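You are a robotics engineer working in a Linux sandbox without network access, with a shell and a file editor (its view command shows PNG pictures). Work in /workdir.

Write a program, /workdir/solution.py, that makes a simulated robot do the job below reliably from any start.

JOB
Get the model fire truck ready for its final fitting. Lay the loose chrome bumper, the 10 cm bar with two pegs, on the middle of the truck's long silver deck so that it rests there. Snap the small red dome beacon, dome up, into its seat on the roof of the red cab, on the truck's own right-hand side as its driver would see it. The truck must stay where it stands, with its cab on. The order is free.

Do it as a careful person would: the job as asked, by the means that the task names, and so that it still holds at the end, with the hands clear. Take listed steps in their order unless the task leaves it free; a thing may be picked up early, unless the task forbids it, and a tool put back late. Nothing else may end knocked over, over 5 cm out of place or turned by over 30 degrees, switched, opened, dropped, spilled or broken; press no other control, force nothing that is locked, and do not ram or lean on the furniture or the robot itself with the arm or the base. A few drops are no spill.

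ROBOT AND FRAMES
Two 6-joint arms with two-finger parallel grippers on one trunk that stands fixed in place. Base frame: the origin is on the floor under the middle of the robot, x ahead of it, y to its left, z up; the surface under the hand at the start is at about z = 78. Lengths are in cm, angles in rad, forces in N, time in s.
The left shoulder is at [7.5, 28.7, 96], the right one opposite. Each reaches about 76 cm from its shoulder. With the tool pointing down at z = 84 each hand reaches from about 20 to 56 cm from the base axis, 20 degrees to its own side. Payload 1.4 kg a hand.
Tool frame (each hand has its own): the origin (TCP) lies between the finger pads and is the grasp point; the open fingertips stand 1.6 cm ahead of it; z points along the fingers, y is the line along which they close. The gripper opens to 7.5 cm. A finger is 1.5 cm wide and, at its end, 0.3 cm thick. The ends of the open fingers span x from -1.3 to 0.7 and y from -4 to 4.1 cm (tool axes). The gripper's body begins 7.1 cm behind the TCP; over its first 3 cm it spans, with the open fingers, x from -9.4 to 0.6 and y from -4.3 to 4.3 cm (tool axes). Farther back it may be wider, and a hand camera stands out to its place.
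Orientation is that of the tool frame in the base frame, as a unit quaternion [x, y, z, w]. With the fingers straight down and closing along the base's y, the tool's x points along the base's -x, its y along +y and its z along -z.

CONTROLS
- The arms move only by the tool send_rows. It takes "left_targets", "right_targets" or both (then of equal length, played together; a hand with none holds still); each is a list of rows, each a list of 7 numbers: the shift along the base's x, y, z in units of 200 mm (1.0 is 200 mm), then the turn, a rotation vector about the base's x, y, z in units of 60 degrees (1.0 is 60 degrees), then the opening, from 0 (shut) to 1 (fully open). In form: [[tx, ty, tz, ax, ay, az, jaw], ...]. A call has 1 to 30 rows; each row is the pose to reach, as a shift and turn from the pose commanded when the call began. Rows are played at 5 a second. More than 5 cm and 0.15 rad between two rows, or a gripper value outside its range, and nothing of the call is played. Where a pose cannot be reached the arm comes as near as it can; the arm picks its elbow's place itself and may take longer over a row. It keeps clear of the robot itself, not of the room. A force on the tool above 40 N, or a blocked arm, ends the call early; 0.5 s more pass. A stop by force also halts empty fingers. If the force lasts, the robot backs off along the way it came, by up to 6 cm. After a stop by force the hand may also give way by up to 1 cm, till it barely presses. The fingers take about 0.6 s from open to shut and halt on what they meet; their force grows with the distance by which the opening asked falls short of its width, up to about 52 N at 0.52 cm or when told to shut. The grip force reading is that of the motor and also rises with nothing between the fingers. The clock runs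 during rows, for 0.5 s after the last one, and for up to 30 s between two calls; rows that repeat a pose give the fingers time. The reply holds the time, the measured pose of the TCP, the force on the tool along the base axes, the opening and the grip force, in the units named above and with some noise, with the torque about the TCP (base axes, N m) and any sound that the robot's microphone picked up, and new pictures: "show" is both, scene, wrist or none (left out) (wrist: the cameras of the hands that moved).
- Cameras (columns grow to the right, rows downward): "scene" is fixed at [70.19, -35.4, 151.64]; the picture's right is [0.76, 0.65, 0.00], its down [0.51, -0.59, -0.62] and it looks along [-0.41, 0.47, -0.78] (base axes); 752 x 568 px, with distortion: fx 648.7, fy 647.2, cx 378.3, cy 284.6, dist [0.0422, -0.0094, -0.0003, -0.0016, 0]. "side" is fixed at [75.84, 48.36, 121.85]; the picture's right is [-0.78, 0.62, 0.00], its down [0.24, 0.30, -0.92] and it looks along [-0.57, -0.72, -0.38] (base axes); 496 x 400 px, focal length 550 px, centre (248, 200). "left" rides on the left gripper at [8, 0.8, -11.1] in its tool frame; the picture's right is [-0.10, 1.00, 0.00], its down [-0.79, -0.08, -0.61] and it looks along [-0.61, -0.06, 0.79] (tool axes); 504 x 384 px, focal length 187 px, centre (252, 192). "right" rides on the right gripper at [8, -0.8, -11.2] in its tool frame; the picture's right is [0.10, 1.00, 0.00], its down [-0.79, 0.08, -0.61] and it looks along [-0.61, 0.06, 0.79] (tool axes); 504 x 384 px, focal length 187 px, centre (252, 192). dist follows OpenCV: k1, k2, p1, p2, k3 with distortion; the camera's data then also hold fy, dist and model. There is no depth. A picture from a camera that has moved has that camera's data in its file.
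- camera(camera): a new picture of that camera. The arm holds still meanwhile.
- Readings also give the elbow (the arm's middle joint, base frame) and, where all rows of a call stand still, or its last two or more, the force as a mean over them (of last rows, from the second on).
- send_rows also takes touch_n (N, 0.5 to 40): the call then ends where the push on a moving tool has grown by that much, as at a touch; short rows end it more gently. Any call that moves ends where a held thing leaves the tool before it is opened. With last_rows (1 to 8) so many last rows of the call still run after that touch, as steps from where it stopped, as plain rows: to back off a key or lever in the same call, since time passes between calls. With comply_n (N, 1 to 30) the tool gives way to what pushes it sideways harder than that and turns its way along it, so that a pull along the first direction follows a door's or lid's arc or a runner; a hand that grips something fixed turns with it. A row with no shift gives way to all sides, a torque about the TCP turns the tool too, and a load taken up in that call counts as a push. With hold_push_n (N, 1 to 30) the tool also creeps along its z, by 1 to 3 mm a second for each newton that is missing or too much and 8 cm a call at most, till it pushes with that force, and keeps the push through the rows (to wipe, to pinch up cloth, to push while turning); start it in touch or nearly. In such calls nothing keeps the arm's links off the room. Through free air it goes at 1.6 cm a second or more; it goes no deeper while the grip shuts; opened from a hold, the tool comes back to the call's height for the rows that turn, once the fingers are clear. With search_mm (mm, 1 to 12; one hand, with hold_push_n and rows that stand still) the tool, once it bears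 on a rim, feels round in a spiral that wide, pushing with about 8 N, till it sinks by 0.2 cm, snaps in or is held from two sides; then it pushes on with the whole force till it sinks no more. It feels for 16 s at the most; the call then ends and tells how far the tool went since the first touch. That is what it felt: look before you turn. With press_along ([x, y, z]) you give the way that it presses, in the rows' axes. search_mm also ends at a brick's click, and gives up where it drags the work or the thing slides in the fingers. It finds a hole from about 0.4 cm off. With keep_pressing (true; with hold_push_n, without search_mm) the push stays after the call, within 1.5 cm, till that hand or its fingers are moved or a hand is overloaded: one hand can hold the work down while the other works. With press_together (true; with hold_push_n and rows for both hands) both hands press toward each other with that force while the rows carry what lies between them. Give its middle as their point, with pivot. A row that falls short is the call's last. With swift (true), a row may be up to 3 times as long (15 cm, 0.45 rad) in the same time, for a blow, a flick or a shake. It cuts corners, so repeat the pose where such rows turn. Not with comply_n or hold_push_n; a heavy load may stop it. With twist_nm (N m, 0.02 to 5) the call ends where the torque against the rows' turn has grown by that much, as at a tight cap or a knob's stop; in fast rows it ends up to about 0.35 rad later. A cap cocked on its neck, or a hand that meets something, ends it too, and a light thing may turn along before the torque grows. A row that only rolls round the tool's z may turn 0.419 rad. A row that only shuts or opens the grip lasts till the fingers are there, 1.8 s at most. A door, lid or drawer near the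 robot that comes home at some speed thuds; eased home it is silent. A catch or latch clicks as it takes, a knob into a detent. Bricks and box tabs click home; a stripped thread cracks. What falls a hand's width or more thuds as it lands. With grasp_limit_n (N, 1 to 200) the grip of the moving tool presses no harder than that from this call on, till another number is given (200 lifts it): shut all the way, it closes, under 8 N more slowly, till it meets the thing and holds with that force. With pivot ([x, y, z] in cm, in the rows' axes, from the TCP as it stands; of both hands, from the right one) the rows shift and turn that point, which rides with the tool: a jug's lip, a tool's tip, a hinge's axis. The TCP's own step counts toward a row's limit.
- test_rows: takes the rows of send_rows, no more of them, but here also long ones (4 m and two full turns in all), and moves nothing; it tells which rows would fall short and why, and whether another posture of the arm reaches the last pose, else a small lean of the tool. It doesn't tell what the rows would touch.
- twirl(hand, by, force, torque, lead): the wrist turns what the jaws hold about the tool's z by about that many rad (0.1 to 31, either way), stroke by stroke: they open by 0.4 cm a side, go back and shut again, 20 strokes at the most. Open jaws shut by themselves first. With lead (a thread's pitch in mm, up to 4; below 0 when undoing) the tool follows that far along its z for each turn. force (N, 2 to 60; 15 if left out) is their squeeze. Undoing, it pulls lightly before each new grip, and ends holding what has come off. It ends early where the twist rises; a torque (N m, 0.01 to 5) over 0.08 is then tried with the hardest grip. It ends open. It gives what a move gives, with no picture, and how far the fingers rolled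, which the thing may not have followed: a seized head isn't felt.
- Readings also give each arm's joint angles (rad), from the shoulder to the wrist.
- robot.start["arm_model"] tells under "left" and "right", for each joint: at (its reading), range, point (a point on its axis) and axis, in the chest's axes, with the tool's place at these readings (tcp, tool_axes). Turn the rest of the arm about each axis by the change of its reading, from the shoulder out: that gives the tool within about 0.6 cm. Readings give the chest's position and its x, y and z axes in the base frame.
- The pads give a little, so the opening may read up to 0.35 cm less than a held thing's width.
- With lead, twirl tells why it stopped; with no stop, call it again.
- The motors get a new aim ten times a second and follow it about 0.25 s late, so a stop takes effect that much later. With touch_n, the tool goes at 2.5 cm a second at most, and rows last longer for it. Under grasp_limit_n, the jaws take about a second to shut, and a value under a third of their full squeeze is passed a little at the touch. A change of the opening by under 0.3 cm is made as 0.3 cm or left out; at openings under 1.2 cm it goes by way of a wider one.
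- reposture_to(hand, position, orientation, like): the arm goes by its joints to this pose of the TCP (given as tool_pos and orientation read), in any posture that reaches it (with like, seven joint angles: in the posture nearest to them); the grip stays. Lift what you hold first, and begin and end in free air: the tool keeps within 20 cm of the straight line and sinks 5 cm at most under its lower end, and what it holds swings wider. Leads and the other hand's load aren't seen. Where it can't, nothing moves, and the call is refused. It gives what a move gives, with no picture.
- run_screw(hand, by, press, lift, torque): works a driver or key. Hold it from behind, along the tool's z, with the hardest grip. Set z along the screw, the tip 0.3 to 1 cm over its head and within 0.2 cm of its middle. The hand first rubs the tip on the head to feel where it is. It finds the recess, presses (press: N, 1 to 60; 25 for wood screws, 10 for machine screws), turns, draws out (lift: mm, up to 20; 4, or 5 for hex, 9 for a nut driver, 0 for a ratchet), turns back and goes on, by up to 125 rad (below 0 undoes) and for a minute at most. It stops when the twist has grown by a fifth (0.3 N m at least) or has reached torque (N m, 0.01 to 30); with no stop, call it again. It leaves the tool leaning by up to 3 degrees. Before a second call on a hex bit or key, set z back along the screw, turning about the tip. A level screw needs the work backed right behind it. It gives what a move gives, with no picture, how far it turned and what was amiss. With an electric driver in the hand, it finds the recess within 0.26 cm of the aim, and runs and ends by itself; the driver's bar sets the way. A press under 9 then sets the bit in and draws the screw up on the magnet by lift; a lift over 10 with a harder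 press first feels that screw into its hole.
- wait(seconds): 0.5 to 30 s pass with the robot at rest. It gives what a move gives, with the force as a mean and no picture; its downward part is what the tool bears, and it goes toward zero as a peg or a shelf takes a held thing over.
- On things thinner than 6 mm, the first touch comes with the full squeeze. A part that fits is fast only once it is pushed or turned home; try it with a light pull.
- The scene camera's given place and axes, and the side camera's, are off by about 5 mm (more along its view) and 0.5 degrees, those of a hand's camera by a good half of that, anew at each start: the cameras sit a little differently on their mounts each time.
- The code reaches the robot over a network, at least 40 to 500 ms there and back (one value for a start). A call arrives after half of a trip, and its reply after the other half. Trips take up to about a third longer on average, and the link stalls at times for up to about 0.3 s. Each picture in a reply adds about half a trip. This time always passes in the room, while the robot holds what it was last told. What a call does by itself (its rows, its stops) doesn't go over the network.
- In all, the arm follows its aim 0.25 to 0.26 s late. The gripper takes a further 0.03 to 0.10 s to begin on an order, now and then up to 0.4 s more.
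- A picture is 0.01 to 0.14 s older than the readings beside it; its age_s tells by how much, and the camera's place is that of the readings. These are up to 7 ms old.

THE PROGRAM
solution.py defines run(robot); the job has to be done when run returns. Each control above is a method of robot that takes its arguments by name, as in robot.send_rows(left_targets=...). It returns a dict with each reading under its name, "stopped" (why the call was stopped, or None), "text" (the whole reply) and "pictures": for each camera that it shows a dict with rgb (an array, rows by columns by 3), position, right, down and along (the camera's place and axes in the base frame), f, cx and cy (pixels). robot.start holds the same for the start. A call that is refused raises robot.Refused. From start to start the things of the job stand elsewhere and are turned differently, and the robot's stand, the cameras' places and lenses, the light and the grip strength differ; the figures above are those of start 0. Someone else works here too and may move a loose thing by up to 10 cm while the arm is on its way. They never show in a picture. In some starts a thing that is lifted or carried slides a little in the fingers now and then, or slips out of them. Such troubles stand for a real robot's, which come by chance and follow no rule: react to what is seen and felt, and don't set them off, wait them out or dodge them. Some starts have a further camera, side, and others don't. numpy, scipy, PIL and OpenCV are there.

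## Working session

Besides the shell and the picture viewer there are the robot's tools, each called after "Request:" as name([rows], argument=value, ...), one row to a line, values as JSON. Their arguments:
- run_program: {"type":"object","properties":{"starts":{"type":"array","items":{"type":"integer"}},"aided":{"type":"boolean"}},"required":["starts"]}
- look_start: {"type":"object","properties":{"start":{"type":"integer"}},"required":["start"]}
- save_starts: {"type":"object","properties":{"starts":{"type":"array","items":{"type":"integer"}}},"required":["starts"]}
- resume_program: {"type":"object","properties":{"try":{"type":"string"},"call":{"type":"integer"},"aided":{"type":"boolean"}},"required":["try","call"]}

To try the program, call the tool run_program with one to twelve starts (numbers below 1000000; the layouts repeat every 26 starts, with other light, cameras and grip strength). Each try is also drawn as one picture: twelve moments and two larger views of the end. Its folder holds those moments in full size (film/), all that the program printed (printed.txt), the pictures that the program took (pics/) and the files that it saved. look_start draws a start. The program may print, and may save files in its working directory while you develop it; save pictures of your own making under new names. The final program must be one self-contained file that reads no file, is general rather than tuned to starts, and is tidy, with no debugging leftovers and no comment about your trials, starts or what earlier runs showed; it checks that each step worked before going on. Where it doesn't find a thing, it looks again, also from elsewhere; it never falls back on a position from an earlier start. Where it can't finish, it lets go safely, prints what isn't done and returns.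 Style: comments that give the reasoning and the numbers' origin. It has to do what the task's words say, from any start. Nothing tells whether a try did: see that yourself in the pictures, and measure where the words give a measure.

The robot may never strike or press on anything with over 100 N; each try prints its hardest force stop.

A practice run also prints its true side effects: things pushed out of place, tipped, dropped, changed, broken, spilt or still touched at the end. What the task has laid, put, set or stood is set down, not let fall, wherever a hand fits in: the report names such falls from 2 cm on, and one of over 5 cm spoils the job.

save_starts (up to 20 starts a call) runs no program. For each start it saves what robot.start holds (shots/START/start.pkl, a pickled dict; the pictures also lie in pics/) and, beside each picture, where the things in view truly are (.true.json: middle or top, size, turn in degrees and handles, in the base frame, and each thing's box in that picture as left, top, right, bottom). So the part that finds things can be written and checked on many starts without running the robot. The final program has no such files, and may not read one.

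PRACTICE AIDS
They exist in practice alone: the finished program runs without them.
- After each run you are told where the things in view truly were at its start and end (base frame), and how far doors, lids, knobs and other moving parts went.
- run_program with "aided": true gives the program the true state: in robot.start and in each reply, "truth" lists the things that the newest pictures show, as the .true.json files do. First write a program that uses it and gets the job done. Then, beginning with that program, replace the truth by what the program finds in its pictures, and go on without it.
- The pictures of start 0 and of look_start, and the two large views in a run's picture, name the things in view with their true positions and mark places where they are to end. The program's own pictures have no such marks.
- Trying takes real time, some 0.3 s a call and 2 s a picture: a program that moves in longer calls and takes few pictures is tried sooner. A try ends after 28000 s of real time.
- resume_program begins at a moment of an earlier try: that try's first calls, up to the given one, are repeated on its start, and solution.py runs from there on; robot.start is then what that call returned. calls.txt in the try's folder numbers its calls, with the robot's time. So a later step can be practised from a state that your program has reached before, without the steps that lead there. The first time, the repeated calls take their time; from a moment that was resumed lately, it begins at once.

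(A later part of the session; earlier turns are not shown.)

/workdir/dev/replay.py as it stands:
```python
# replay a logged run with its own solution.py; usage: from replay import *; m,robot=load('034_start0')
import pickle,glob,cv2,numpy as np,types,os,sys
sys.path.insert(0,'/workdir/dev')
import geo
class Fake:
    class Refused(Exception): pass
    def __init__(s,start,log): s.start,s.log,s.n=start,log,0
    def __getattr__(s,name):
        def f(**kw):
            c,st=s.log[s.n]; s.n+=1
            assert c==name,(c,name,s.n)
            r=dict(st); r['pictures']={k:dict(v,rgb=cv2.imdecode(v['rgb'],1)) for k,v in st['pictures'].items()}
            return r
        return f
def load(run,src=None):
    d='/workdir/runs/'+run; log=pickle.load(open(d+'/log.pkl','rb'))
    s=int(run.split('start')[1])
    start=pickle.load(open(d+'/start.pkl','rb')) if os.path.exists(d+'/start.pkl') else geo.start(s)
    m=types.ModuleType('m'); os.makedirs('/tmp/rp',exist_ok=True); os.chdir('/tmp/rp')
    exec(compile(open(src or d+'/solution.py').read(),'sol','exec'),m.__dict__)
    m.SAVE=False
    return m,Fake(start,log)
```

```bash
cd /workdir/dev; cat src/b_vis.py src/c_find.py
```

```text
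# ---------------------------------------------------------------- pictures

class View:
    """A picture, freed of distortion, with its camera's place and axes in some frame."""

    def __init__(self, picture):
        self.focal = np.array([picture["f"], picture.get("fy", picture["f"])])
        self.centre = np.array([picture["cx"], picture["cy"]]) - 0.5  # in pixel indices
        rgb = picture["rgb"]
        if "dist" in picture:
            lens = np.diag([*self.focal, 1.0])
            lens[:2, 2] = self.centre
            rgb = cv2.undistort(rgb, lens, np.array(picture["dist"], float))
        self.place = np.array(picture["position"], float)
        self.axes = square(np.transpose([picture["right"], picture["down"], picture["along"]]))
        self.red, self.green, self.blue = cv2.split(cv2.GaussianBlur(rgb.astype(np.float32), (0, 0), 0.6))
        # Independent of the brightness: about 0.1 on wood and 0.6 on red paint.
        self.redness = (self.red - self.green) / (self.red + self.green + self.blue + 30)
        self.clear = np.ones(rgb.shape[:2], np.float32)  # 0 where the own gripper is in the way

    def carried(self, axes, shift):
        """The same picture with the camera turned about the origin, then shifted."""
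        other = copy.copy(self)
        other.place, other.axes = axes @ self.place + shift, axes @ self.axes
        return other

    def inside(self, axes, origin):
        """The same picture in the frame that has these axes and this origin."""
        return self.carried(axes.T, -axes.T @ origin)

    def project(self, points):
        seen = (points - self.place) @ self.axes
        return seen[..., :2] / np.maximum(seen[..., 2:], 0.01) * self.focal + self.centre

    def ray(self, pixel):
        return self.axes @ np.r_[(pixel - self.centre) / self.focal, 1.0]

    def on_level(self, pixel, z):
        ray = self.ray(pixel)
        return self.place + ray * (z - self.place[2]) / ray[2]

    def read(self, image, pixels, quality=cv2.INTER_LINEAR):
        """The image's values at a two-dimensional array of pixels; 0 outside the picture."""
        return cv2.remap(image, np.clip(pixels, -9, 9999).astype(np.float32), None, quality)

    def sees(self, pixels):
        return self.read(self.clear, pixels) > 0.99

    def behind_truck(self, points, margin):
        """Which points the truck, grown by the margin, hides or contains."""
        hidden = np.zeros(points.shape[:-1], bool)
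        for low, high in TRUCK_BOXES:
            ends = [(side - self.place) / (points - self.place + 1e-9) for side in (low - margin, high + margin)]
            enter, leave = np.minimum(*ends).max(-1), np.maximum(*ends).min(-1)
            hidden |= (enter < leave) & (enter < 1) & (leave > 0)
        return hidden


def level_grid(centre, half, step, yaw=0.0):
    """Points on a level square; the first index runs along its x, the second along its y."""
    ticks = np.arange(-round(half / step), round(half / step) + 1) * step
    x, y = np.meshgrid(ticks, ticks, indexing="ij")
    return np.stack([x, y, np.zeros_like(x)], -1) @ turn(UP * yaw).T + centre


def box_mean(image, step, x, y):
    """For each cell of a level grid, the mean over the box that spans x and y (cm) from it."""
    reach = int(np.ceil(np.abs([*x, *y]).max() / step))
    cells = np.arange(-reach, reach + 1) * step
    across, along = (np.clip(np.minimum(cells - low, high - cells) / step + 0.5, 0, 1) for low, high in (x, y))
    return cv2.sepFilter2D(image, -1, along / along.sum(), across / across.sum(), borderType=cv2.BORDER_CONSTANT)


def outline(view, corners, spacing):
    """Points along a chain of corners, and the normals of their picture. They point outward
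    where the chain runs clockwise in the picture."""
    run = np.r_[0, np.cumsum(length(np.diff(corners, axis=0)))]
    stations = np.arange(spacing / 2, run[-1], spacing)
    points, ahead = (np.column_stack([np.interp(s, run, c) for c in corners.T]) for s in (stations, stations + 0.01))
    step = view.project(ahead) - view.project(points)
    return points, np.column_stack([step[:, 1], -step[:, 0]]) / (length(step)[:, None] + 1e-9)


def find_edges(view, image, points, normals, reach):
    """Where, within reach (px) along each normal, the image falls most steeply.
    Gives the pixels, which of them could be seen and which of them are real edges."""
    pixels = view.project(points)
    offsets = np.arange(-reach - 1, reach + 1.1, 0.5)
    lines = pixels[:, None] + offsets[None, :, None] * normals[:, None]
    values = view.read(image, lines, cv2.INTER_CUBIC)
    fall, offsets = values[:, :-2] - values[:, 2:], offsets[1:-1]
    best = 1 + np.argmax((fall * np.exp(-0.5 * (offsets / reach) ** 2))[:, 1:-1], axis=1)
    before, peak, after = (fall[np.arange(len(best)), best + k] for k in (-1, 0, 1))
    between = np.clip(0.5 * (before - after) / np.minimum(before - 2 * peak + after, -1e-3), -1, 1)
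    seen = view.sees(lines).all(axis=1)
    # 8 grey levels a pixel stand well above the cameras' grain.
    return pixels + (offsets[best] + 0.5 * between)[:, None] * normals, seen, seen & (peak > 8)


def nudged(view, pivot, by):
    """The view with its camera shifted by by[:3] and turned about the pivot by by[3:]."""
    axes = turn(by[3:])
    return view.carried(axes, pivot - axes @ pivot + by[:3])


def fit_edges(view, outlines, pivot, slack, reaches, guess=np.zeros(6)):
    """Move the camera till the model's outlines lie on the picture's edges.

    outlines(view) lists (image, points, normals), each image being high inside. slack is how far
    the camera may be off: three shifts (cm) and three turns about the pivot (rad); guess is in
    units of it. Gives the moved view and, for each outline, how many of its points could be seen
    and how many of them fit within a pixel."""
    by = guess.copy()
    for reach in reaches:
        now = nudged(view, pivot, by * slack)
        parts = [(points, normals, *find_edges(now, image, points, normals, reach))
                 for image, points, normals in outlines(now)]
        points, normals, edges, _, real = map(np.concatenate, zip(*parts))

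        def misses(by):
            return ((nudged(view, pivot, by * slack).project(points[real]) - edges[real]) * normals[real]).sum(axis=1)

        slopes = np.column_stack([(misses(by + 0.01 * unit) - misses(by)) / 0.01 for unit in np.eye(6)])
        for _ in range(3):
            miss = misses(by)
            weighted = slopes.T / (1 + (miss / (0.3 * reach)) ** 2)  # stray edges count little
            by -= np.linalg.solve(weighted @ slopes + np.eye(6), weighted @ miss + by)
    now = nudged(view, pivot, by * slack)
    return now, [(seen.sum(), (real & (np.abs(((now.project(points) - edges) * normals).sum(axis=1)) < 1)).sum())
                 for points, normals, edges, seen, real in parts]


# ---------------------------------------------------------------- the truck

def roof_points():
    """First the arch at the cab's open back, from left to right, then the rings' round fronts."""
    arch = sorted((side * half, ROOF_REAR, z) for z, half, _, _ in ROOF_RINGS for side in (-1, 1))
    fronts = [(half * np.cos(angle), start + (front - start) * np.sin(angle), z)
              for z, half, start, front in ROOF_RINGS for angle in np.linspace(0, np.pi, 25)]
    return np.array(arch + fronts)


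ROOF = roof_points()


def truck_outlines(view):
    """The red roof's silhouette and the silver deck's rim, which stands out in the blue channel."""
    hull = cv2.convexHull(view.project(ROOF).astype(np.float32), returnPoints=False)[:, 0]
    chain = []
    for here, there in zip(hull, np.roll(hull, -1)):  # across the back, follow the arch
        chain += range(here, there, np.sign(there - here)) if max(here, there) < 2 * len(ROOF_RINGS) else [here]
    roof = outline(view, ROOF[chain + chain[:1]], 0.25)

    def edge(side, start, end):
        """Of the plate's upper and lower edge, the outer one as the camera sees it."""
        z = DECK_Z - DECK_PLATE * (side * view.place[0] > DECK_HALF)
        return [side * DECK_HALF, start, z], [side * DECK_HALF, end, z]

    rim = outline(view, np.array([*edge(1, DECK_FRONT, DECK_REAR), *edge(-1, DECK_REAR, LEDGE_REAR)]), 0.6)
    ledge = outline(view, np.array([[LEDGE_X, LEDGE_REAR, LEDGE_Z], [LEDGE_X, DECK_FRONT, LEDGE_Z]]), 0.6)
    return [(view.red - view.green, *roof), (view.blue, *map(np.vstack, zip(rim, ledge)))]


def find_truck(view):
    """Search a view in the base frame for a silver oblong with a red roof ahead of it.
    Gives the score (1 for a perfect match), the frame's origin and its yaw."""
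    step, centre = 0.5, np.array([45.0, 0, 0])  # the middle of the arms' working range
    red = np.clip((view.redness - 0.25) / 0.2, 0, 1)
    # Silver is colourless and among the brightest things in the blue channel.
    silver = np.clip(1.5 * view.blue / np.percentile(view.blue, 90) - 0.5, 0, 1)
    silver *= np.clip((view.blue / (view.red + 1) - 0.55) / 0.15, 0, 1)

    def best_at(yaw):
        grid = level_grid(centre, 60, step, yaw)
        roof = view.read(red, view.project(grid + UP * ROOF_RINGS[1][0]))
        deck = view.read(silver, view.project(grid + UP * DECK_Z))
        along = (DECK_REAR, DECK_FRONT)
        beside = np.maximum(*(box_mean(deck, step, x, along) for x in ((-7, -5.3), (5.3, 7))))
        behind = box_mean(deck, step, (-4.5, 4.5), (DECK_REAR - 3, DECK_REAR - 1))
        body = box_mean(deck, step, (-4.5, 4.5), along) - 0.7 * beside - 0.1 * behind
        cab = box_mean(roof, step, (-3.5, 3.5), (-4.2, 3.4)) - 0.3 * box_mean(roof, step, (-3.5, 3.5), (-7, -4.8))
        score = np.sqrt(np.maximum(body, 0) * np.maximum(cab, 0))
        cell = np.unravel_index(score.argmax(), score.shape)
        return score[cell], grid[cell], yaw

    rough = max(map(best_at, np.radians(np.arange(-180, 180, 6))), key=lambda found: found[0])
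    return max(map(best_at, rough[2] + np.radians(np.arange(-4, 4.1, 1))), key=lambda found: found[0])


def align_with_truck(view, pivot, slack, least=50):
    """The view with its camera's true pose in the truck's frame, or None if the truck won't fit.

    A narrowing random search first finds a pose where the outlines part what is red or silver
    from what is not; that brings the edges within reach of the fine fit."""
    (_, *roof), (_, *deck) = truck_outlines(view)
    # The cowl and the pillars are red too, but thin: opening the image leaves the roof alone.
    broad = cv2.morphologyEx(view.redness, cv2.MORPH_OPEN, cv2.getStructuringElement(cv2.MORPH_ELLIPSE, (9, 9)))
    parts = ((broad / 0.3, *roof), (np.log(view.blue + 20) / 0.5, *deck))
    chance, best = np.random.default_rng(0), np.zeros((30, 6))
    for spread, gap in ((1.0, 6), (0.5, 5), (0.25, 4), (0.12, 3), (0.06, 2.5)):
        tries = np.vstack([best, np.repeat(best, 40, axis=0) + spread * chance.standard_normal((1200, 6))])
        shifts, turns = (tries * slack)[:, None, :3], turn((tries * slack)[:, 3:])
        score = -0.5 * (tries ** 2).sum(axis=1)
        for image, points, normals in parts:
            image = cv2.GaussianBlur(image, (0, 0), gap / 2)
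            pixels = view.project((points[::2] - pivot - shifts) @ turns + pivot)
            inner, outer = pixels - gap * normals[::2], pixels + gap * normals[::2]
            contrast = np.clip(view.read(image, inner) - view.read(image, outer), -1, 1)
            score += (contrast * view.sees(inner) * view.sees(outer)).sum(axis=1)
        best = tries[np.argsort(-score)[:30]]
    fitted, counts = fit_edges(view, truck_outlines, pivot, slack, (3, 3, 2, 2, 2, 2), best[0])
    (roof_seen, roof_fits), (deck_seen, deck_fits) = counts
    # A true pose explains nearly all of the roof's outline, a false one about a third by chance.
    return fitted if roof_fits >= 0.55 * roof_seen and roof_fits + deck_fits >= max(0.5 * (roof_seen + deck_seen), least) else None


def finger_outlines(view, width):
    """Both fingers' outlines in the tool's frame; they are darker than what lies behind."""
    finger = FINGER + [0, width / 2, 0]
    dark = -np.maximum(np.maximum(view.red, view.green), view.blue)
    return [(dark, *outline(view, chain, 0.2)) for chain in (finger, finger[::-1] * [1, -1, 1])]


def mask_gripper(view, width):
    """Mark the fingers and the body behind them in a view that is in the tool's frame."""
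    view.clear = view.clear.copy()
    finger = np.vstack([FINGER, [[0.7, 3.2, -5.5], [-6.5, 0, -5.5]]]) + [0, width / 2, 0]
    body = np.array(list(itertools.product((-9.4, 0.6), (-5.5, 5.5), (-6.5, -10.0))))
    for part in (finger, finger * [1, -1, 1], body):
        hull = cv2.convexHull(view.project(part).round().astype(np.int32))
        cv2.fillConvexPoly(view.clear, hull, 0)
    view.clear = cv2.erode(view.clear, np.ones((3, 3)))


# ---------------------------------------------------------------- the loose parts

def over_deck(points):
    return (np.abs(points[..., 0]) < DECK_HALF) & (points[..., 1] > DECK_REAR) & (points[..., 1] < DECK_FRONT)


def find_bumper(view, centre, half, level):
    """Search a square of a level surface for the cream strip: an even, bright oblong that is
    darker all round and has chrome at both ends. Gives the score, the place and the yaw."""
    step = 0.2
    # Chrome gleams white; the strip has only about 0.6 as much blue as red.
    light = np.log(view.red + view.green + 40) - 4 * np.clip(view.blue / (view.red + 10) - 0.8, 0, 0.2)
    x, y = STRIP_HALF
    middle = np.r_[centre[:2], level + BAR_HEIGHT]

    def best_at(yaw, middle, half):
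        grid = level_grid(middle, half + 5, step, yaw)
        pixels = view.project(grid)
        image = view.read(light, pixels)
        body = (0.1 - x, x - 0.1), (0.1 - y, y - 0.1)
        strip = box_mean(image, step, *body)
        uneven = np.sqrt(np.maximum(box_mean(image ** 2, step, *body) - strip ** 2, 0))
        rises = np.array([strip - box_mean(image, step, *box) for box in (
            ((x + 0.1, x + 0.5), (-y, y)), ((-x - 0.5, -x - 0.1), (-y, y)),
            ((-x, x), (y + 0.1, y + 1.5)), ((-x, x), (-y - 1.5, -y - 0.1)))]).clip(max=0.8)
        score = 0.5 * rises.mean(axis=0) + rises.min(axis=0) - uneven
        whole = box_mean(view.sees(pixels).astype(np.float32), step, (-1, 1), (-y - 1, y + 1)) > 0.97
        score[~whole | (length(grid - middle) > half)] = -1
        cells = score > 0
        possible = over_deck(grid[cells]) if level > TABLE + 3 else ~view.behind_truck(grid[cells], 0.3)
        score[cells] = np.where(possible, score[cells], -1)
        cell = np.unravel_index(score.argmax(), score.shape)
        return score[cell], grid[cell], yaw

    _, middle, yaw = max((best_at(yaw, middle, half) for yaw in np.radians(np.arange(0, 180, 9))), key=lambda f: f[0])
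    score, middle, yaw = max((best_at(yaw + by, middle, 1) for by in np.radians(np.arange(-6, 7, 2))), key=lambda f: f[0])
    return score, middle - UP * BAR_HEIGHT, yaw


def measure_bumper(view, place, yaw, slack):
    """From close by: the strip's edges give the bumper's place, which may be off by slack (cm, along
    x, y and z), and the pegs tell its two long sides apart. Gives place and yaw, or None."""
    own = view.inside(turn(UP * yaw), place)
    middle = own.project(np.array([[(0, y, BAR_HEIGHT) for y in np.linspace(-2, 2, 15)]]))
    light = view.red + view.green
    # The chrome round the strip is darker or, where it gleams, bluer.
    tint = np.median(view.read(view.blue / (view.red + 1), middle))
    cream = light - 4 * np.maximum(view.blue - (tint + 0.03) * view.red, 0)
    corners = np.column_stack([STRIP_HALF * [[1, 1], [1, -1], [-1, -1], [-1, 1], [1, 1]], np.full(5, BAR_HEIGHT)])
    fitted, [(seen, fits)] = fit_edges(own, lambda v: [(cream, *outline(v, corners, 0.1))],
                                       np.zeros(3), np.r_[slack, 0.02, 0.02, 0.05], (5, 4, 3, 2, 2))
    if fits < 0.7 * max(seen, 90):
        return None
    axes = view.axes @ fitted.axes.T
    place, yaw = view.place - axes @ fitted.place, np.arctan2(axes[1, 0], axes[0, 0])

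    def pegs(side):
        lines = np.array([[(side * x, y + aside, PEG_Z) for x in np.linspace(1.3, PEG_END - 0.2, 12) for y in (-PEG_Y, PEG_Y)]
                          for aside in (-0.4, 0, 0.4)])
        pixels = fitted.project(lines)
        left, peg, right = view.read(light, pixels)
        return (np.minimum(np.abs(peg - left), np.abs(peg - right)) * view.sees(pixels).all(axis=0)).mean()

    return place, yaw + (np.pi if pegs(-1) > pegs(1) else 0)


def find_beacons(view, centre, half):
    """Red spots of the dome's size that stand alone on the table within half of centre:
    a list of (score, place of the dome), the likeliest first."""
    step = 0.1
    grid = level_grid(np.r_[centre[:2], TABLE + DOME_Z], half + 1.5, step)
    pixels = view.project(grid)
    image = view.read(view.redness, pixels)
    spot = cv2.GaussianBlur(image, (0, 0), 0.18 / step)
    ring = cv2.circle(np.zeros((27, 27), np.uint8), (13, 13), 13, 1)  # 1.3 cm round the middle
    score = spot - cv2.dilate(spot, ring)
    score[~view.sees(pixels) | (length((grid - centre)[..., :2]) > half)] = 0
    peaks = (score > 0.06) & (score == cv2.dilate(score, np.ones((15, 15))))
    peaks[peaks] = ~view.behind_truck(grid[peaks], 0.6)
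    return sorted(zip(score[peaks], grid[peaks]), key=lambda found: -found[0])


def measure_dome(view, place, reach):
    """The middle pixel of the red spot within reach (cm) of place, or None if it is no dome."""
    zoom, scale = 4, view.focal[0] / ((place - view.place) @ view.axes[:, 2])  # px per cm there
    half = int((reach + DOME_WIDTH) * scale * zoom)
    pixels = view.project(place) + np.moveaxis(np.mgrid[-half:half + 1, -half:half + 1][::-1], 0, -1) / zoom
    redness = view.read(view.redness, pixels, cv2.INTER_CUBIC)
    ground, paint = np.percentile(redness, (40, 99))
    red = redness > max((ground + paint) / 2, ground + 0.08)
    spots = []
    for contour in cv2.findContours(red.astype(np.uint8), cv2.RETR_EXTERNAL, cv2.CHAIN_APPROX_NONE)[0]:
        moments = cv2.moments(cv2.convexHull(contour))  # the hull fills in the highlights
        width = 2 * np.sqrt(moments["m00"] / np.pi) / (scale * zoom)
        if 0.6 * DOME_WIDTH < width < 1.6 * DOME_WIDTH:
            spots.append(np.array([moments["m10"], moments["m01"]]) / moments["m00"] - half)
    nearest = min(spots, key=length, default=None)
    return None if nearest is None else view.project(place) + nearest / zoom
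```

```bash
cd /workdir/dev; cat y11.py; echo ------; cat y12.py; echo ------; cat y13.py; echo -----; cat p1.py; echo ----; cat c1.py; cat rs.sh; cat rep2.sh; ls /workdir/runs | tail -20
```

```text
RESUME=(RUN,CALL)
class Done(Exception): pass
_read=Arm.read
def read(self,name):
    v=_read(self,name)
    return np.maximum(v,0.56) if name=='gripper_width' and v>0.4 and len(_LOG)==CALL and sys._getframe(1).f_code.co_name=='take_beacon' else v
Arm.read=read
def lay(self): raise Done
Job.lay_bumper=lay
Job.persist=lambda self,step,n: step()
_run3=run
def run(robot):
    try: _run3(robot)
    except (Done,Trouble) as t: print('end',t)
------
RESUME=(RUN,CALL)
class Done(Exception): pass
def find_hole(self,hand,aim,dome_error):
    hand.slide_in(aim,1.5); hand.press(aim,4); at=-dome_error(); z0=hand.reading()[0][2]
    def cab():
        c=_S['truck cab']; return c['centre'],c['tilt'],c['yaw'],_S['roof beacon']['centre']
    for rep in range(3):
        for h in (1.0,1.3,1.6,1.9,2.2)[:3+rep]:
            hand.send(hand.between([hand.aim,hand.moved(aim,h*UP)]))
            try: e=-dome_error()-at
            except Trouble: e=None
            print(h,'rise %.2f'%(hand.reading()[0][2]-z0),e,cab(),hand.read('wrist_force'))
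        hand.press(aim,9); at=-dome_error(); z0=hand.reading()[0][2]; print('pressed',at,cab())
    raise Done
Job.find_hole=find_hole
Job.persist=lambda self,step,n: step()
_run3=run
def run(robot):
    try: _run3(robot)
    except (Done,Trouble) as t: print('end',t)
------
RESUME=(RUN,CALL)
class Done(Exception): pass
_so=Arm.set_opening
def so(self,*a,**k):
    if len(_LOG)!=CALL: return _so(self,*a,**k)
    p0=self.pose()[0]; aim=self.aim
    def st(w): self.look(); print(w,self.pose()[0]-p0,'w',self.read('gripper_width'),self.read('grasp_force'),_truth('roof beacon'))
    for lim in (20,10,5):
        _so(self,0,2,grasp_limit_n=lim); st('lim %d'%lim)
        g=self.moved(aim,-0.3*UP)+self.strain(-6*UP); self.send(self.between([self.aim,g])+[g]*2); st('pressed')
        if self.read('gripper_width')>0.6: break
    _so(self,0,2,grasp_limit_n=200); st('full')
    self.rise(2); st('up')
    raise Done
Arm.set_opening=so
Job.persist=lambda self,step,n: step()
_run3=run
def run(robot):
    try: _run3(robot)
    except (Done,Trouble) as t: print('end',t)
-----
import pickle,numpy as np,sys,glob,re
np.set_printoptions(precision=2,suppress=True,linewidth=200)
for d in sorted(sum([glob.glob('/workdir/runs/'+a+'*') for a in sys.argv[1:]],[])):
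    L=pickle.load(open(d+'/log.pkl','rb')); N=open(d+'/notes.txt').read().split('\n')
    ev=[(int(l.split()[0][1:]),l.split()[1]) for l in N if re.match(r'#\d+ (tap|rock|opened) ',l)]
    out=[]
    for (n,k),nx in zip(ev,ev[1:]):
        if nx[1]!='tap': continue
        a,b=L[n-1][1],L[n][1]
        out.append([*(np.array(b['left_tool_pos'])-a['left_tool_pos']),*b['left_wrist_force'],k=='rock'])
    if not out: continue
    o=np.array(out); print(d[-12:],len(o),'rise min/med/max',np.percentile(o[:,2],[0,50,100]),'fz',np.percentile(o[:,5],[0,50,100]), 'after rock',o[o[:,6]>0,2])
    if '130' in d: print(o)
----
import glob,re,sys,numpy as np,pickle
np.set_printoptions(precision=2,suppress=True,linewidth=200)
A=lambda s:np.array(s.split(),float)
for run in sys.argv[1:]:
  for d in sorted(glob.glob('/workdir/runs/%s_*'%run)):
    T=open(d+'/notes.txt').read()
    m=re.search(r'#(\d+) +home_in \[([^]]*)\] *\n#\d+ before close.*> \[([^]]*)\] *\n#\d+ closed <.*\] t(\d+).*> (\S+) \[([^]]*)\]',T)
    if not m: continue
    yaw,pitch=map(float,re.findall(r'plan left \(\S+ (\S+) (\S+)\)',T[:m.start()])[-1]); f=np.array([np.cos(np.radians(yaw)),np.sin(np.radians(yaw)),0]); s=np.array([-f[1],f[0],0])
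    e,j=-A(m[2]),A(m[6]); l=re.search(r'lifted <.*\] t(\d+).*> (\S+) \[([^]]*)\]',T)
    sh=(A(l[3])-A(m[3])) if l else np.zeros(3)
    print(d.split('/')[-1].replace('start',''),'p%2d'%pitch,'off f%+.2f s%+.2f z%+.2f'%(e@f,e@s,e[2]),'| jump f%+.2f s%+.2f z%+.2f'%(j@f,j@s,j[2]),'| t%2s w%s'%(m[4],m[5]),'| shift x%+.2f y%+.2f'%tuple(sh[:2]))
#!/bin/sh
# rs.sh extra.py RUN CALL
cd /workdir/dev; (echo "RUN,CALL='$2',$3"; cat $1) > /workdir/dev/_x.py; ./mk.sh ../_x.py
#!/bin/sh
# one compact line per stage
for d in /workdir/runs/$1_*; do f=$d/notes.txt; echo "== $(basename $d) homing $(grep -c home_in $f) taps $(grep -c ' tap ' $f) rocks $(grep -c ' rock ' $f) | $(grep 'plan left' $f | head -1 | sed 's/.*left//; s/ \[.*//') $(grep 'closed <' $f | sed 's/.*\] t/t/; s/ y.*> / w/; s/ \[.*//' | tr '\n' ' ') | $(grep -E 'plan (right|left) \([0-9.]* \(' $f | tail -1 | sed 's/.*plan//') $(grep 'closed bumper' $f | sed 's/.*closed bumper/w/; s/\[.*\] t/t/' | tr '\n' ' ') | $(grep -E 'final' $f | tail -1| sed 's/.* bu/bu/')"; grep -E "TROUBLE" $f | sed 's/<[lr] dp[^R]*dR\[[^]]*\]//; s/  */ /g' | cut -c1-190; done
068_start122
069_start130
069_start131
069_start132
069_start133
069_start134
069_start135
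069_start136
069_start137
070_start105
070_start110
070_start125
070_start132
071_start105
071_start125
071_start132
072_start132
073_start130
074_start130
075_start132
```

```bash
cd /workdir/dev; sed -n 1,200p /workdir/runs/069_start130/notes.txt | cut -c1-220 | sed -n 20,75p
```

```text
#37   home_in [-0.07 -0.03  0.14] 
#39   home_in [-0.06  0.01 -0.03] 
#41   home_in [ 0.03 -0.13  0.39] 
#43   home_in [-0.05 -0.01 -0.14] 
#45   home_in [-0.06 -0.04 -0.11] 
#47   home_in [ 0.03 -0.07 -0.06] 
#49   home_in [ 0.03 -0.06 -0.05] 
#49 before close <l dp[-0.4   0.03 -0.06] dR[ 0.4 -0.3  0.5] be[12.  -2.6 78.6] t0 y-90> [ 0.38 -0.    1.59] 
#51 closed <l dp[-0.4   0.03 -0.06] dR[ 0.4 -0.3  0.5] be[12.  -2.6 78.6] t0 y-90> 0.61 [-0.02 -0.05  0.02] 
#53 lifted <l dp[-0.4   0.03 -0.06] dR[ 0.4 -0.3  0.5] be[12.1 -2.7 81.5] t1 y-90> 0.61 [0.47 0.01 1.55] 
#55 over seat True <l dp[-0.46  0.08  0.02] dR[ 0.4 -0.3  0.5] be[ 2.4  0.5 90.8] t2 y-65> 0.61 [252.17 169.6 ] [253.01 170.96] 
#57   home_in [ 0.1  -0.05  0.17] 
#59   home_in [0.08 0.02 0.1 ] 
#62 tap 0 [ 0.12 -0.03 -0.06] -0.03 [0. 0.] <l dp[-0.38 -0.01  0.05] dR[ 0.4 -0.3  0.5] be[ 2.6  0.4 87.7] t1 y-66> 0.58 
#66 tap 1 [ 0.01  0.   -0.22] -0.22 [0. 0.] <l dp[-0.41 -0.    0.05] dR[ 0.4 -0.3  0.5] be[ 2.6  0.4 87.7] t1 y-67> 0.58 
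#68 rock [0. 0.] <l dp[-0.41 -0.    0.05] dR[ 0.4 -0.3  0.5] be[ 2.6  0.4 87.7] t1 y-67> False 
#70 rock [3. 4.] <l dp[-0.41 -0.    0.05] dR[ 0.4 -0.3  0.5] be[ 2.6  0.4 87.7] t4 y-67> False 
#72 rock [-3. -4.] <l dp[-0.41 -0.    0.05] dR[ 0.4 -0.3  0.5] be[ 2.6  0.4 87.7] t5 y-67> False 
#74 rock [ 5. -0.] <l dp[-0.41 -0.    0.05] dR[ 0.4 -0.3  0.5] be[ 2.6  0.4 87.7] t5 y-67> False 
#76 rock [-2.  4.] <l dp[-0.41 -0.    0.05] dR[ 0.4 -0.3  0.5] be[ 2.6  0.4 87.7] t4 y-67> False 
#78 rock [ 2. -4.] <l dp[-0.41 -0.    0.05] dR[ 0.4 -0.3  0.5] be[ 2.6  0.4 87.7] t6 y-67> False 
#80 rock [-5.  0.] <l dp[-0.41 -0.    0.05] dR[ 0.4 -0.3  0.5] be[ 2.6  0.5 87.7] t4 y-67> False 
#82 rock [5. 8.] <l dp[-0.41 -0.    0.05] dR[ 0.4 -0.3  0.5] be[ 2.6  0.4 87.7] t7 y-69> False 
#84 rock [8. 4.] <l dp[-0.41 -0.    0.05] dR[ 0.4 -0.3  0.5] be[ 2.6  0.4 87.7] t6 y-69> False 
#86 rock [0. 9.] <l dp[-0.41 -0.    0.05] dR[ 0.4 -0.3  0.5] be[ 2.6  0.4 87.7] t5 y-68> False 
#88 rock [-5. -8.] <l dp[-0.41 -0.    0.05] dR[ 0.4 -0.3  0.5] be[ 2.5  0.4 87.7] t8 y-70> False 
#90 rock [-8. -4.] <l dp[-0.41 -0.    0.05] dR[ 0.4 -0.3  0.5] be[ 2.6  0.5 87.7] t5 y-70> False 
#92 rock [-0. -9.] <l dp[-0.41 -0.    0.05] dR[ 0.4 -0.3  0.5] be[ 2.5  0.4 87.7] t7 y-69> False 
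#94 rock [ 7. -5.] <l dp[-0.41 -0.    0.05] dR[ 0.4 -0.3  0.5] be[ 2.5  0.3 87.7] t10 y-69> False 
#96 rock [-7.  5.] <l dp[-0.41 -0.    0.05] dR[ 0.4 -0.3  0.5] be[ 2.6  0.4 87.7] t9 y-69> False 
#98 rock [10. -1.] <l dp[-0.41 -0.    0.05] dR[ 0.4 -0.3  0.5] be[ 2.5  0.3 87.7] t11 y-70> False 
#100 rock [-5.  9.] <l dp[-0.41 -0.    0.05] dR[ 0.4 -0.3  0.5] be[ 2.6  0.4 87.7] t11 y-69> False 
#102 rock [-10.   1.] <l dp[-0.41 -0.    0.05] dR[ 0.4 -0.3  0.5] be[ 2.6  0.4 87.7] t10 y-70> False 
#104 rock [ 5. -9.] <l dp[-0.41 -0.    0.05] dR[ 0.4 -0.3  0.5] be[ 2.5  0.4 87.7] t11 y-71> False 
#108 tap 2 [ 0.07 -0.12 -0.26] -0.24 [0. 0.] <l dp[-0.48 -0.04  0.02] dR[ 0.4 -0.3  0.5] be[ 2.6  0.4 87.7] t1 y-71> 0.61 
#110 rock [0. 0.] <l dp[-0.48 -0.04  0.02] dR[ 0.4 -0.3  0.5] be[ 2.6  0.4 87.7] t1 y-71> False 
#112 rock [3. 4.] <l dp[-0.48 -0.04  0.02] dR[ 0.4 -0.3  0.5] be[ 2.6  0.3 87.7] t5 y-71> False 
#114 rock [-3. -4.] <l dp[-0.48 -0.04  0.02] dR[ 0.4 -0.3  0.5] be[ 2.6  0.4 87.7] t4 y-71> False 
#116 rock [ 5. -0.] <l dp[-0.48 -0.04  0.02] dR[ 0.4 -0.3  0.5] be[ 2.6  0.3 87.7] t5 y-71> False 
#118 rock [-2.  4.] <l dp[-0.48 -0.04  0.02] dR[ 0.4 -0.3  0.5] be[ 2.6  0.4 87.7] t5 y-71> False 
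#120 rock [ 2. -4.] <l dp[-0.48 -0.04  0.02] dR[ 0.4 -0.3  0.5] be[ 2.6  0.3 87.7] t5 y-71> False 
#122 rock [-5.  0.] <l dp[-0.48 -0.04  0.02] dR[ 0.4 -0.3  0.5] be[ 2.6  0.4 87.7] t5 y-71> False 
#124 rock [5. 8.] <l dp[-0.48 -0.04  0.02] dR[ 0.4 -0.3  0.5] be[ 2.7  0.3 87.7] t9 y-71> False 
#126 rock [8. 4.] <l dp[-0.48 -0.04  0.02] dR[ 0.4 -0.3  0.5] be[ 2.6  0.3 87.7] t8 y-71> False 
#128 rock [0. 9.] <l dp[-0.48 -0.04  0.02] dR[ 0.4 -0.3  0.5] be[ 2.7  0.4 87.7] t8 y-71> False 
#130 rock [-5. -8.] <l dp[-0.48 -0.04  0.02] dR[ 0.4 -0.3  0.5] be[ 2.6  0.4 87.7] t9 y-72> False 
#132 rock [-8. -4.] <l dp[-0.48 -0.04  0.02] dR[ 0.4 -0.3  0.5] be[ 2.6  0.4 87.7] t7 y-71> False 
#134 rock [-0. -9.] <l dp[-0.48 -0.04  0.02] dR[ 0.4 -0.3  0.5] be[ 2.6  0.4 87.7] t8 y-71> False 
#136 rock [ 7. -5.] <l dp[-0.48 -0.04  0.02] dR[ 0.4 -0.3  0.5] be[ 2.6  0.3 87.7] t9 y-71> False 
#138 rock [-7.  5.] <l dp[-0.48 -0.04  0.02] dR[ 0.4 -0.3  0.5] be[ 2.7  0.4 87.7] t9 y-71> False 
#140 rock [10. -1.] <l dp[-0.48 -0.04  0.02] dR[ 0.4 -0.3  0.5] be[ 2.6  0.3 87.7] t12 y-71> False 
#142 rock [-5.  9.] <l dp[-0.48 -0.04  0.02] dR[ 0.4 -0.3  0.5] be[ 2.7  0.4 87.7] t11 y-70> False 
#144 rock [-10.   1.] <l dp[-0.48 -0.04  0.02] dR[ 0.4 -0.3  0.5] be[ 2.6  0.4 87.7] t9 y-71> False 
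#146 rock [ 5. -9.] <l dp[-0.48 -0.04  0.02] dR[ 0.4 -0.3  0.5] be[ 2.6  0.4 87.7] t11 y-71> False 
#150 tap 3 [ 0.15 -0.15 -0.24] -0.21 [3. 4.] <l dp[-0.53 -0.   -0.01] dR[ 0.4 -0.3  0.5] be[ 2.7  0.3 87.7] t6 y-71> 0.61 
#154 tap 4 [ 0.15 -0.15 -0.28] -0.24 [3. 4.] <l dp[-0.72  0.01 -0.06] dR[ 0.4 -0.3  0.5] be[ 2.7  0.3 87.7] t5 y-71> 0.61 
```

```bash
cd /workdir/dev; cat mv.py; python3 mv.py 069_137 truck; tail -22 /workdir/runs/069_start137/notes.txt | cut -c1-200; cat l2.py; head -30 b9.py b10.py b11.py
```

```text
# usage: mv.py run : when did things move
import sys,pickle,glob
L=pickle.load(open(glob.glob('/workdir/runs/'+sys.argv[1].replace('_','_start'))[0]+'/log.pkl','rb')); last={}
for n,(c,s) in enumerate(L,1):
    for t in s.get('truth') or []:
        if any(k in t['name'] for k in sys.argv[2:]):
            v=(t.get('centre') or t.get('top'),round(t.get('yaw',0)),t.get('tilt'))
            if v!=last.get(t['name']): print(n,t['name'],v)
            last[t['name']]=v
1 truck deck ([45.2, -3.8, 83.8], -90, None)
1 truck cab ([45.0, 14.8, 83.8], -90, 0)
5 model fire truck ([44.9, -2.9, 82.1], -90, 0)
9 truck deck ([45.2, -3.9, 83.8], -90, None)
9 truck cab ([45.0, 14.7, 83.8], -90, 0)
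9 model fire truck ([44.9, -3.0, 82.1], -90, 0)
24 model fire truck ([44.9, -3.1, 82.1], -90, 0)
25 truck cab ([45.0, 14.6, 83.8], -90, 0)
30 truck deck ([45.2, -4.0, 83.8], -90, None)
50 truck cab ([45.1, 14.6, 83.8], -90, 0)
53 truck cab ([44.8, 14.6, 83.8], -89, 0)
57 truck cab ([44.9, 14.6, 83.8], -90, 0)
58 truck cab ([45.1, 14.5, 83.8], -90, 0)
59 truck cab ([44.9, 14.6, 83.8], -90, 0)
91 truck deck ([45.2, -5.4, 83.8], -90, None)
91 truck cab ([44.9, 13.2, 83.8], -90, 0)
91 model fire truck ([44.9, -4.5, 82.1], -90, 0)
#72 lookout <r dp[0.39 0.94 0.26] dR[-0.4 -3.1  0.2] be[ 2.6  0.4 87.7] t0 y-67> True 
#72 sight bumper 0.55 [ 12.09 -13.43  78.  ] ([ 12.08 -13.5   78.  ] 4.67) bu[ 12.  -14.3  79.4] t2 y-93
#72 plan right (64.33 (180 (2.00 0 0) 3.90 8) -10 40 0) 
#74 sight bumper 0.52 [ 12.28 -13.1   78.  ] ([ 12.31 -13.37  78.05] 4.72) bu[ 12.  -14.3  79.4] t2 y-93
#76   track bumper ([ 12.17 -13.45  78.19] -1.60) bu[ 12.  -14.3  79.4] t2 y-93
#76   home_in [ 0.11 -0.04 -0.42] 
#78   track bumper ([ 12.17 -13.4   78.15] -1.58) bu[ 12.  -14.3  79.4] t2 y-93
#78   home_in [0.17 0.01 0.33] 
#79 touch <r dp[0.16 0.72 0.26] dR[-0.5 -3.1 -2.8] be[ 2.6  0.4 87.7] t0 y-67> 0.90 0.12 
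#81   track bumper ([ 12.17 -13.39  78.12] -1.59) bu[ 12.  -14.3  79.4] t2 y-93
#81   home_in [ 0.05  0.09 -0.  ] 
#82 closed bumper 2.58 [-1.17  0.    3.35] bu[ 12.3 -14.1  79.6] t2 y-103
#84 lifted bumper 2.58 bu[ 11.9 -14.3  79.7] t0 y-103
#86 carried 2.58 <r dp[0.16 0.72 0.14] dR[-0.5 -3.1 -2.8] be[ 2.6  0.4 87.7] t0 y-67> 
#86 over deck True <r dp[0.15 1.22 0.84] dR[-0.5 -3.1 -2.8] be[ 2.6  0.4 87.7] t0 y-67> 
#87   home_in [ 0.09 -0.66 -0.67] 
#88   home_in [-0.   -0.05 -0.16] 
#89 touch <r dp[0.15 1.22 0.84] dR[-0.5 -3.1 -2.8] be[ 2.6  0.4 87.7] t0 y-67> 0.90 0.10 
#90 down bumper 2.58 bu[  1.3 -18.5  85.1] t1 y179
#95 sight bumper 0.64 [  2.1  -18.09  83.8 ] ([  2.13 -18.06  83.8 ] 3.04) bu[  1.4 -17.8  85. ] t0 y174
#95 final ([  2.13 -18.06  83.8 ] 3.04) bu[  1.4 -17.8  85. ] t0 y174
#95 cpu 12.09 
from replay import *
import sys
run,N=sys.argv[1],int(sys.argv[2])
L=pickle.load(open('/workdir/runs/'+run+'/log.pkl','rb')); st=pickle.load(open('/workdir/runs/'+run+'/start.pkl','rb'))
m,robot=load(run)
class Stop(Exception): pass
fe=m.fit_edges
def fit(view,outlines,pivot,slack,reaches,guess=np.zeros(6)):
    f,c=fe(view,outlines,pivot,slack,reaches,guess)
    if robot.n==N or (len(sys.argv)>3 and robot.n==int(sys.argv[3])):
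        print(robot.n,c,guess,f.place-view.place)
        im=np.dstack([f.blue,f.green,f.red]).astype(np.uint8); im=cv2.resize(im,None,fx=2,fy=2,interpolation=cv2.INTER_CUBIC)
        for _,p,n in outlines(f):
            for q in f.project(p): cv2.circle(im,tuple(((q+.5)*2).astype(int).clip(-999,9999).tolist()),1,(0,255,0),-1)
        cv2.imwrite('/workdir/dev/m.png',im[:500,:700])
    if robot.n>N: raise Stop
    return f,c
m.fit_edges=fit
try: m.run(robot)
except Stop: pass
==> b9.py <==
# usage: b9.py run call : show the strip fits at that call
from replay import *
import io,contextlib
m,robot=load(sys.argv[1],sys.argv[3] if len(sys.argv)>3 else None); N=int(sys.argv[2])
_fe=m.fit_edges; tiles=[]
def fe(view,outlines,pivot,slack,reaches,*a):
    r=_fe(view,outlines,pivot,slack,reaches,*a)
    if robot.n==N and reaches[0]==5:
        (img,pts,nrm),=outlines(r[0]); c=r[0].project(np.array([0,0,.95])); Z=6; H=48
        px=c+np.moveaxis(np.mgrid[-H*Z:H*Z,-H*Z//2:H*Z//2][::-1],0,-1)/Z
        rgb=np.dstack([view.read(i,px,cv2.INTER_CUBIC) for i in (view.blue,view.green,view.red)]).clip(0,255).astype(np.uint8)
        cr=np.dstack([(view.read(img,px,cv2.INTER_CUBIC)).clip(0,255)]*3).astype(np.uint8)
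        o=cr.copy()
        for v,col in ((view,(255,0,0)),(r[0],(0,0,255))):
            for p in (v.project(pts)-px[0,0])*Z: cv2.circle(o,tuple(int(x) for x in p),1,col,-1)
        tiles.append(np.hstack([rgb,cr,o])); print(r[1])
    return r
m.fit_edges=fe
try:
    with contextlib.redirect_stderr(io.StringIO()): m.run(robot)
except Exception as e: print(repr(e))
cv2.imwrite('/workdir/dev/m.png',np.vstack(tiles))

==> b10.py <==
# collect measure_bumper calls -> mviews/*.pkl
from replay import *
import io,contextlib
from multiprocessing import Pool
def one(run):
    m,robot=load(run); out=[]; _f=m.measure_bumper
    def f(view,place,yaw,slack):
        r=_f(view,place,yaw,slack)
        d={k:(x.astype(np.float16) if x.ndim==2 and x.shape[0]>10 else x) for k,x in view.__dict__.items()}
        out.append((run,robot.n,d,place.copy(),yaw,slack,r if r is None else (r[0].copy(),r[1]))); return r
    m.measure_bumper=f
    with contextlib.redirect_stdout(io.StringIO()):
        try: m.run(robot)
        except Exception as e: pass
    pickle.dump(out,open('/workdir/dev/mviews/%s.pkl'%run,'wb'))
os.makedirs('/workdir/dev/mviews',exist_ok=True)
runs=[os.path.basename(d) for r in sys.argv[1:] for d in glob.glob('/workdir/runs/%s_*'%r)]
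Pool(os.cpu_count()).map(one,runs)

==> b11.py <==
from replay import *
m,_=load('034_start0','/workdir/solution.py')
n=same=0; ds=[]
for fn in sorted(glob.glob('/workdir/dev/mviews/*.pkl')):
  for run,k,d,place,yaw,slack,r in pickle.load(open(fn,'rb')):
    v=m.View.__new__(m.View); v.__dict__={k:(x.astype(np.float32) if x.dtype==np.float16 else x) for k,x in d.items()}
    new=m.measure_bumper(v,place,yaw,slack); n+=1
    if (r is None)!=(new is None): print(run,k,slack,'old',r,'new',new)
    elif r is not None:
        dy=np.degrees((new[1]-r[1]+np.pi)%(2*np.pi)-np.pi); ds.append([*(new[0]-r[0]),dy])
        if abs(dy)>2.5 or np.abs(new[0]-r[0]).max()>0.2: print(run,k,slack,'diff',new[0]-r[0],'%.1f'%dy)
    else: print('none',run,k,slack[0],end='; ')
print(n,np.mean(ds,0),np.std(ds,0))
```

```bash
cd /workdir/dev; sed -n 80,95p /workdir/runs/069_start137/calls.txt | cut -c1-250; cat replay.py; grep -E "plan (right|left) \([0-9.]* \(" /workdir/runs/06[0-9]_*/notes.txt | sed 's/.*runs.//; s/notes.txt//' | cut -c1-150
```

```text
80 133.9 s send_rows
81 134.0 s camera
82 135.4 s send_rows
83 136.6 s send_rows
84 136.7 s camera
85 142.6 s send_rows
86 142.7 s camera
87 145.2 s send_rows
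88 147.3 s send_rows
89 150.4 s send_rows
90 151.4 s send_rows
91 153.2 s send_rows
92 155.0 s send_rows
93 156.6 s send_rows
94 162.0 s send_rows
95 162.1 s camera
# replay a logged run with its own solution.py; usage: from replay import *; m,robot=load('034_start0')
import pickle,glob,cv2,numpy as np,types,os,sys
sys.path.insert(0,'/workdir/dev')
import geo
class Fake:
    class Refused(Exception): pass
    def __init__(s,start,log): s.start,s.log,s.n=start,log,0
    def __getattr__(s,name):
        def f(**kw):
            c,st=s.log[s.n]; s.n+=1
            assert c==name,(c,name,s.n)
            r=dict(st); r['pictures']={k:dict(v,rgb=cv2.imdecode(v['rgb'],1)) for k,v in st['pictures'].items()}
            return r
        return f
def load(run,src=None):
    d='/workdir/runs/'+run; log=pickle.load(open(d+'/log.pkl','rb'))
    s=int(run.split('start')[1])
    start=pickle.load(open(d+'/start.pkl','rb')) if os.path.exists(d+'/start.pkl') else geo.start(s)
    m=types.ModuleType('m'); os.makedirs('/tmp/rp',exist_ok=True); os.chdir('/tmp/rp')
    exec(compile(open(src or d+'/solution.py').read(),'sol','exec'),m.__dict__)
    m.SAVE=False
    return m,Fake(start,log)
060_start12/:#74 plan right (16.00 (0 (2.00 0 0) 3.90 8) 0 8 0) 
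060_start17/:#76 plan right (85.81 (-90 (-0.10 2.40 0) 2.80 10) 0 40 -12) 
060_start3/:#65 plan right (20.48 (180 (2.00 0 0) 3.90 8) 0 12 0) 
060_start7/:#59 plan right (67.40 (180 (2.00 0 0) 3.90 8) -10 40 0) 
061_start104/:#80 plan right (4.00 (-90 (-0.15 0 0) 2.80 0) 0 4 0) 
061_start105/:#74 plan right (38.00 (90 (-0.15 0 0) 2.80 0) 0 28 -4) 
061_start105/:#90 plan right (78.89 (0 (2.00 0 0) 3.90 8) 0 24 0) 
061_start105/:#97 plan right (80.09 (0 (2.00 0 0) 3.90 8) 0 24 0) 
061_start106/:#1011 plan right (20.00 (-90 (-0.15 0 0) 2.80 0) 0 20 0) 
061_start108/:#148 plan right (40.70 (90 (-0.15 0 0) 2.80 0) 0 4 4) 
061_start108/:#150 plan right (28.00 (0 (2.00 0 0) 3.90 8) 0 20 0) 
061_start109/:#92 plan right (4.00 (-90 (-0.15 0 0) 2.80 0) 0 4 0) 
061_start110/:#828 plan right (10.00 (90 (-0.15 0 0) 2.80 0) 0 0 -4) 
061_start110/:#833 plan right (10.00 (90 (-0.15 0 0) 2.80 0) 0 0 -4) 
061_start112/:#77 plan right (30.75 (90 (-0.15 0 0) 2.80 0) 0 28 0) 
061_start113/:#54 plan right (16.00 (90 (-0.15 0 0) 2.80 0) 0 16 0) 
061_start113/:#56 plan right (12.00 (-90 (-0.15 0 0) 2.80 0) 0 12 0) 
061_start114/:#135 plan right (24.00 (-90 (-0.15 0 0) 2.80 0) 0 24 0) 
061_start114/:#142 plan right (24.00 (-90 (-0.15 0 0) 2.80 0) 0 24 0) 
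061_start114/:#149 plan right (24.00 (-90 (-0.15 0 0) 2.80 0) 0 24 0) 
061_start115/:#77 plan right (0.00 (90 (-0.15 0 0) 2.80 0) 0 0 0) 
064_start106/:#64 plan right (19.08 (-90 (-0.15 0 0) 2.80 0) 0 16 0) 
064_start108/:#66 plan right (28.00 (0 (2.00 0 0) 3.90 8) 0 20 0) 
064_start108/:#68 plan right (28.00 (0 (2.00 0 0) 3.90 8) 0 20 0) 
064_start108/:#80 plan right (28.00 (0 (2.00 0 0) 3.90 8) 0 20 0) 
064_start108/:#96 plan right (28.00 (0 (2.00 0 0) 3.90 8) 0 20 0) 
064_start110/:#1074 plan right (10.00 (90 (-0.15 0 0) 2.80 0) 0 0 -4) 
064_start110/:#1079 plan right (10.29 (90 (-0.15 0 0) 2.80 0) 0 0 -4) 
064_start110/:#1084 plan right (10.08 (90 (-0.15 0 0) 2.80 0) 0 0 -4) 
064_start110/:#1089 plan right (10.60 (90 (-0.15 0 0) 2.80 0) 0 0 -4) 
064_start110/:#1094 plan right (10.00 (90 (-0.15 0 0) 2.80 0) 0 0 -4) 
064_start114/:#75 plan right (24.00 (-90 (-0.15 0 0) 2.80 0) 0 24 0) 
064_start116/:#140 plan right (16.00 (0 (2.00 0 0) 3.90 8) 0 8 0) 
064_start117/:#270 plan right (12.00 (-90 (-0.15 0 0) 2.80 0) 0 12 0) 
064_start117/:#277 plan left (37.44 (90 (-0.10 -2.40 0) 2.80 10) 0 16 4) 
064_start117/:#285 plan left (36.00 (90 (-0.10 -2.40 0) 2.80 10) 0 16 4) 
064_start118/:#55 plan right (12.00 (90 (-0.15 0 0) 2.80 0) 0 12 0) 
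064_start119/:#59 plan right (12.00 (-90 (-0.15 0 0) 2.80 0) 0 12 0) 
064_start120/:#83 plan right (20.00 (180 (2.00 0 0) 3.90 8) 0 12 0) 
064_start121/:#222 plan right (67.66 (-90 (-0.15 0 0) 2.80 0) 0 36 -12) 
065_start106/:#71 plan right (16.25 (-90 (-0.15 0 0) 2.80 0) 0 16 0) 
065_start110/:#271 plan right (10.00 (-90 (-0.15 0 0) 2.80 0) 0 0 4) 
065_start110/:#273 plan right (25.63 (90 (-0.15 0 0) 2.80 0) 0 4 0) 
067_start122/:#65 plan right (0.00 (-90 (-0.15 0 0) 2.80 0) 0 0 0) 
067_start123/:#70 plan right (0.00 (-90 (-0.15 0 0) 2.80 0) 0 0 0) 
067_start124/:#82 plan right (16.00 (-90 (-0.15 0 0) 2.80 0) 0 16 0) 
067_start125/:#173 plan right (10.00 (-90 (-0.15 0 0) 2.80 0) 0 0 4) 
067_start126/:#184 plan right (15.98 (90 (-0.15 0 0) 2.80 0) 0 12 0) 
067_start127/:#59 plan right (10.00 (-90 (-0.15 0 0) 2.80 0) 0 0 4) 
067_start128/:#65 plan right (0.00 (-90 (-0.15 0 0) 2.80 0) 0 0 0) 
067_start129/:#64 plan right (0.00 (90 (-0.15 0 0) 2.80 0) 0 0 0) 
069_start131/:#376 plan right (32.36 (-90 (-0.15 0 0) 2.80 0) 0 -8 4) 
069_start131/:#393 plan right (46.13 (0 (2.00 0 0) 3.90 8) 0 20 0) 
069_start131/:#404 plan right (66.27 (0 (2.00 0 0) 3.90 8) 0 20 0) 
069_start131/:#415 plan right (86.10 (0 (2.00 0 0) 3.90 8) 0 20 0) 
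069_start131/:#426 plan right (106.62 (0 (2.00 0 0) 3.90 8) 0 20 0) 
069_start132/:#127 plan right (16.00 (-90 (-0.15 0 0) 2.80 0) 0 16 0) 
069_start133/:#56 plan right (20.00 (180 (2.00 0 0) 3.90 8) 0 12 0) 
069_start134/:#62 plan right (28.00 (0 (2.00 0 0) 3.90 8) 0 20 0) 
069_start135/:#202 plan right (4.00 (-90 (-0.15 0 0) 2.80 0) 0 4 0) 
069_start136/:#73 plan right (10.00 (-90 (-0.15 0 0) 2.80 0) 0 0 4) 
069_start137/:#72 plan right (64.33 (180 (2.00 0 0) 3.90 8) -10 40 0) 
```

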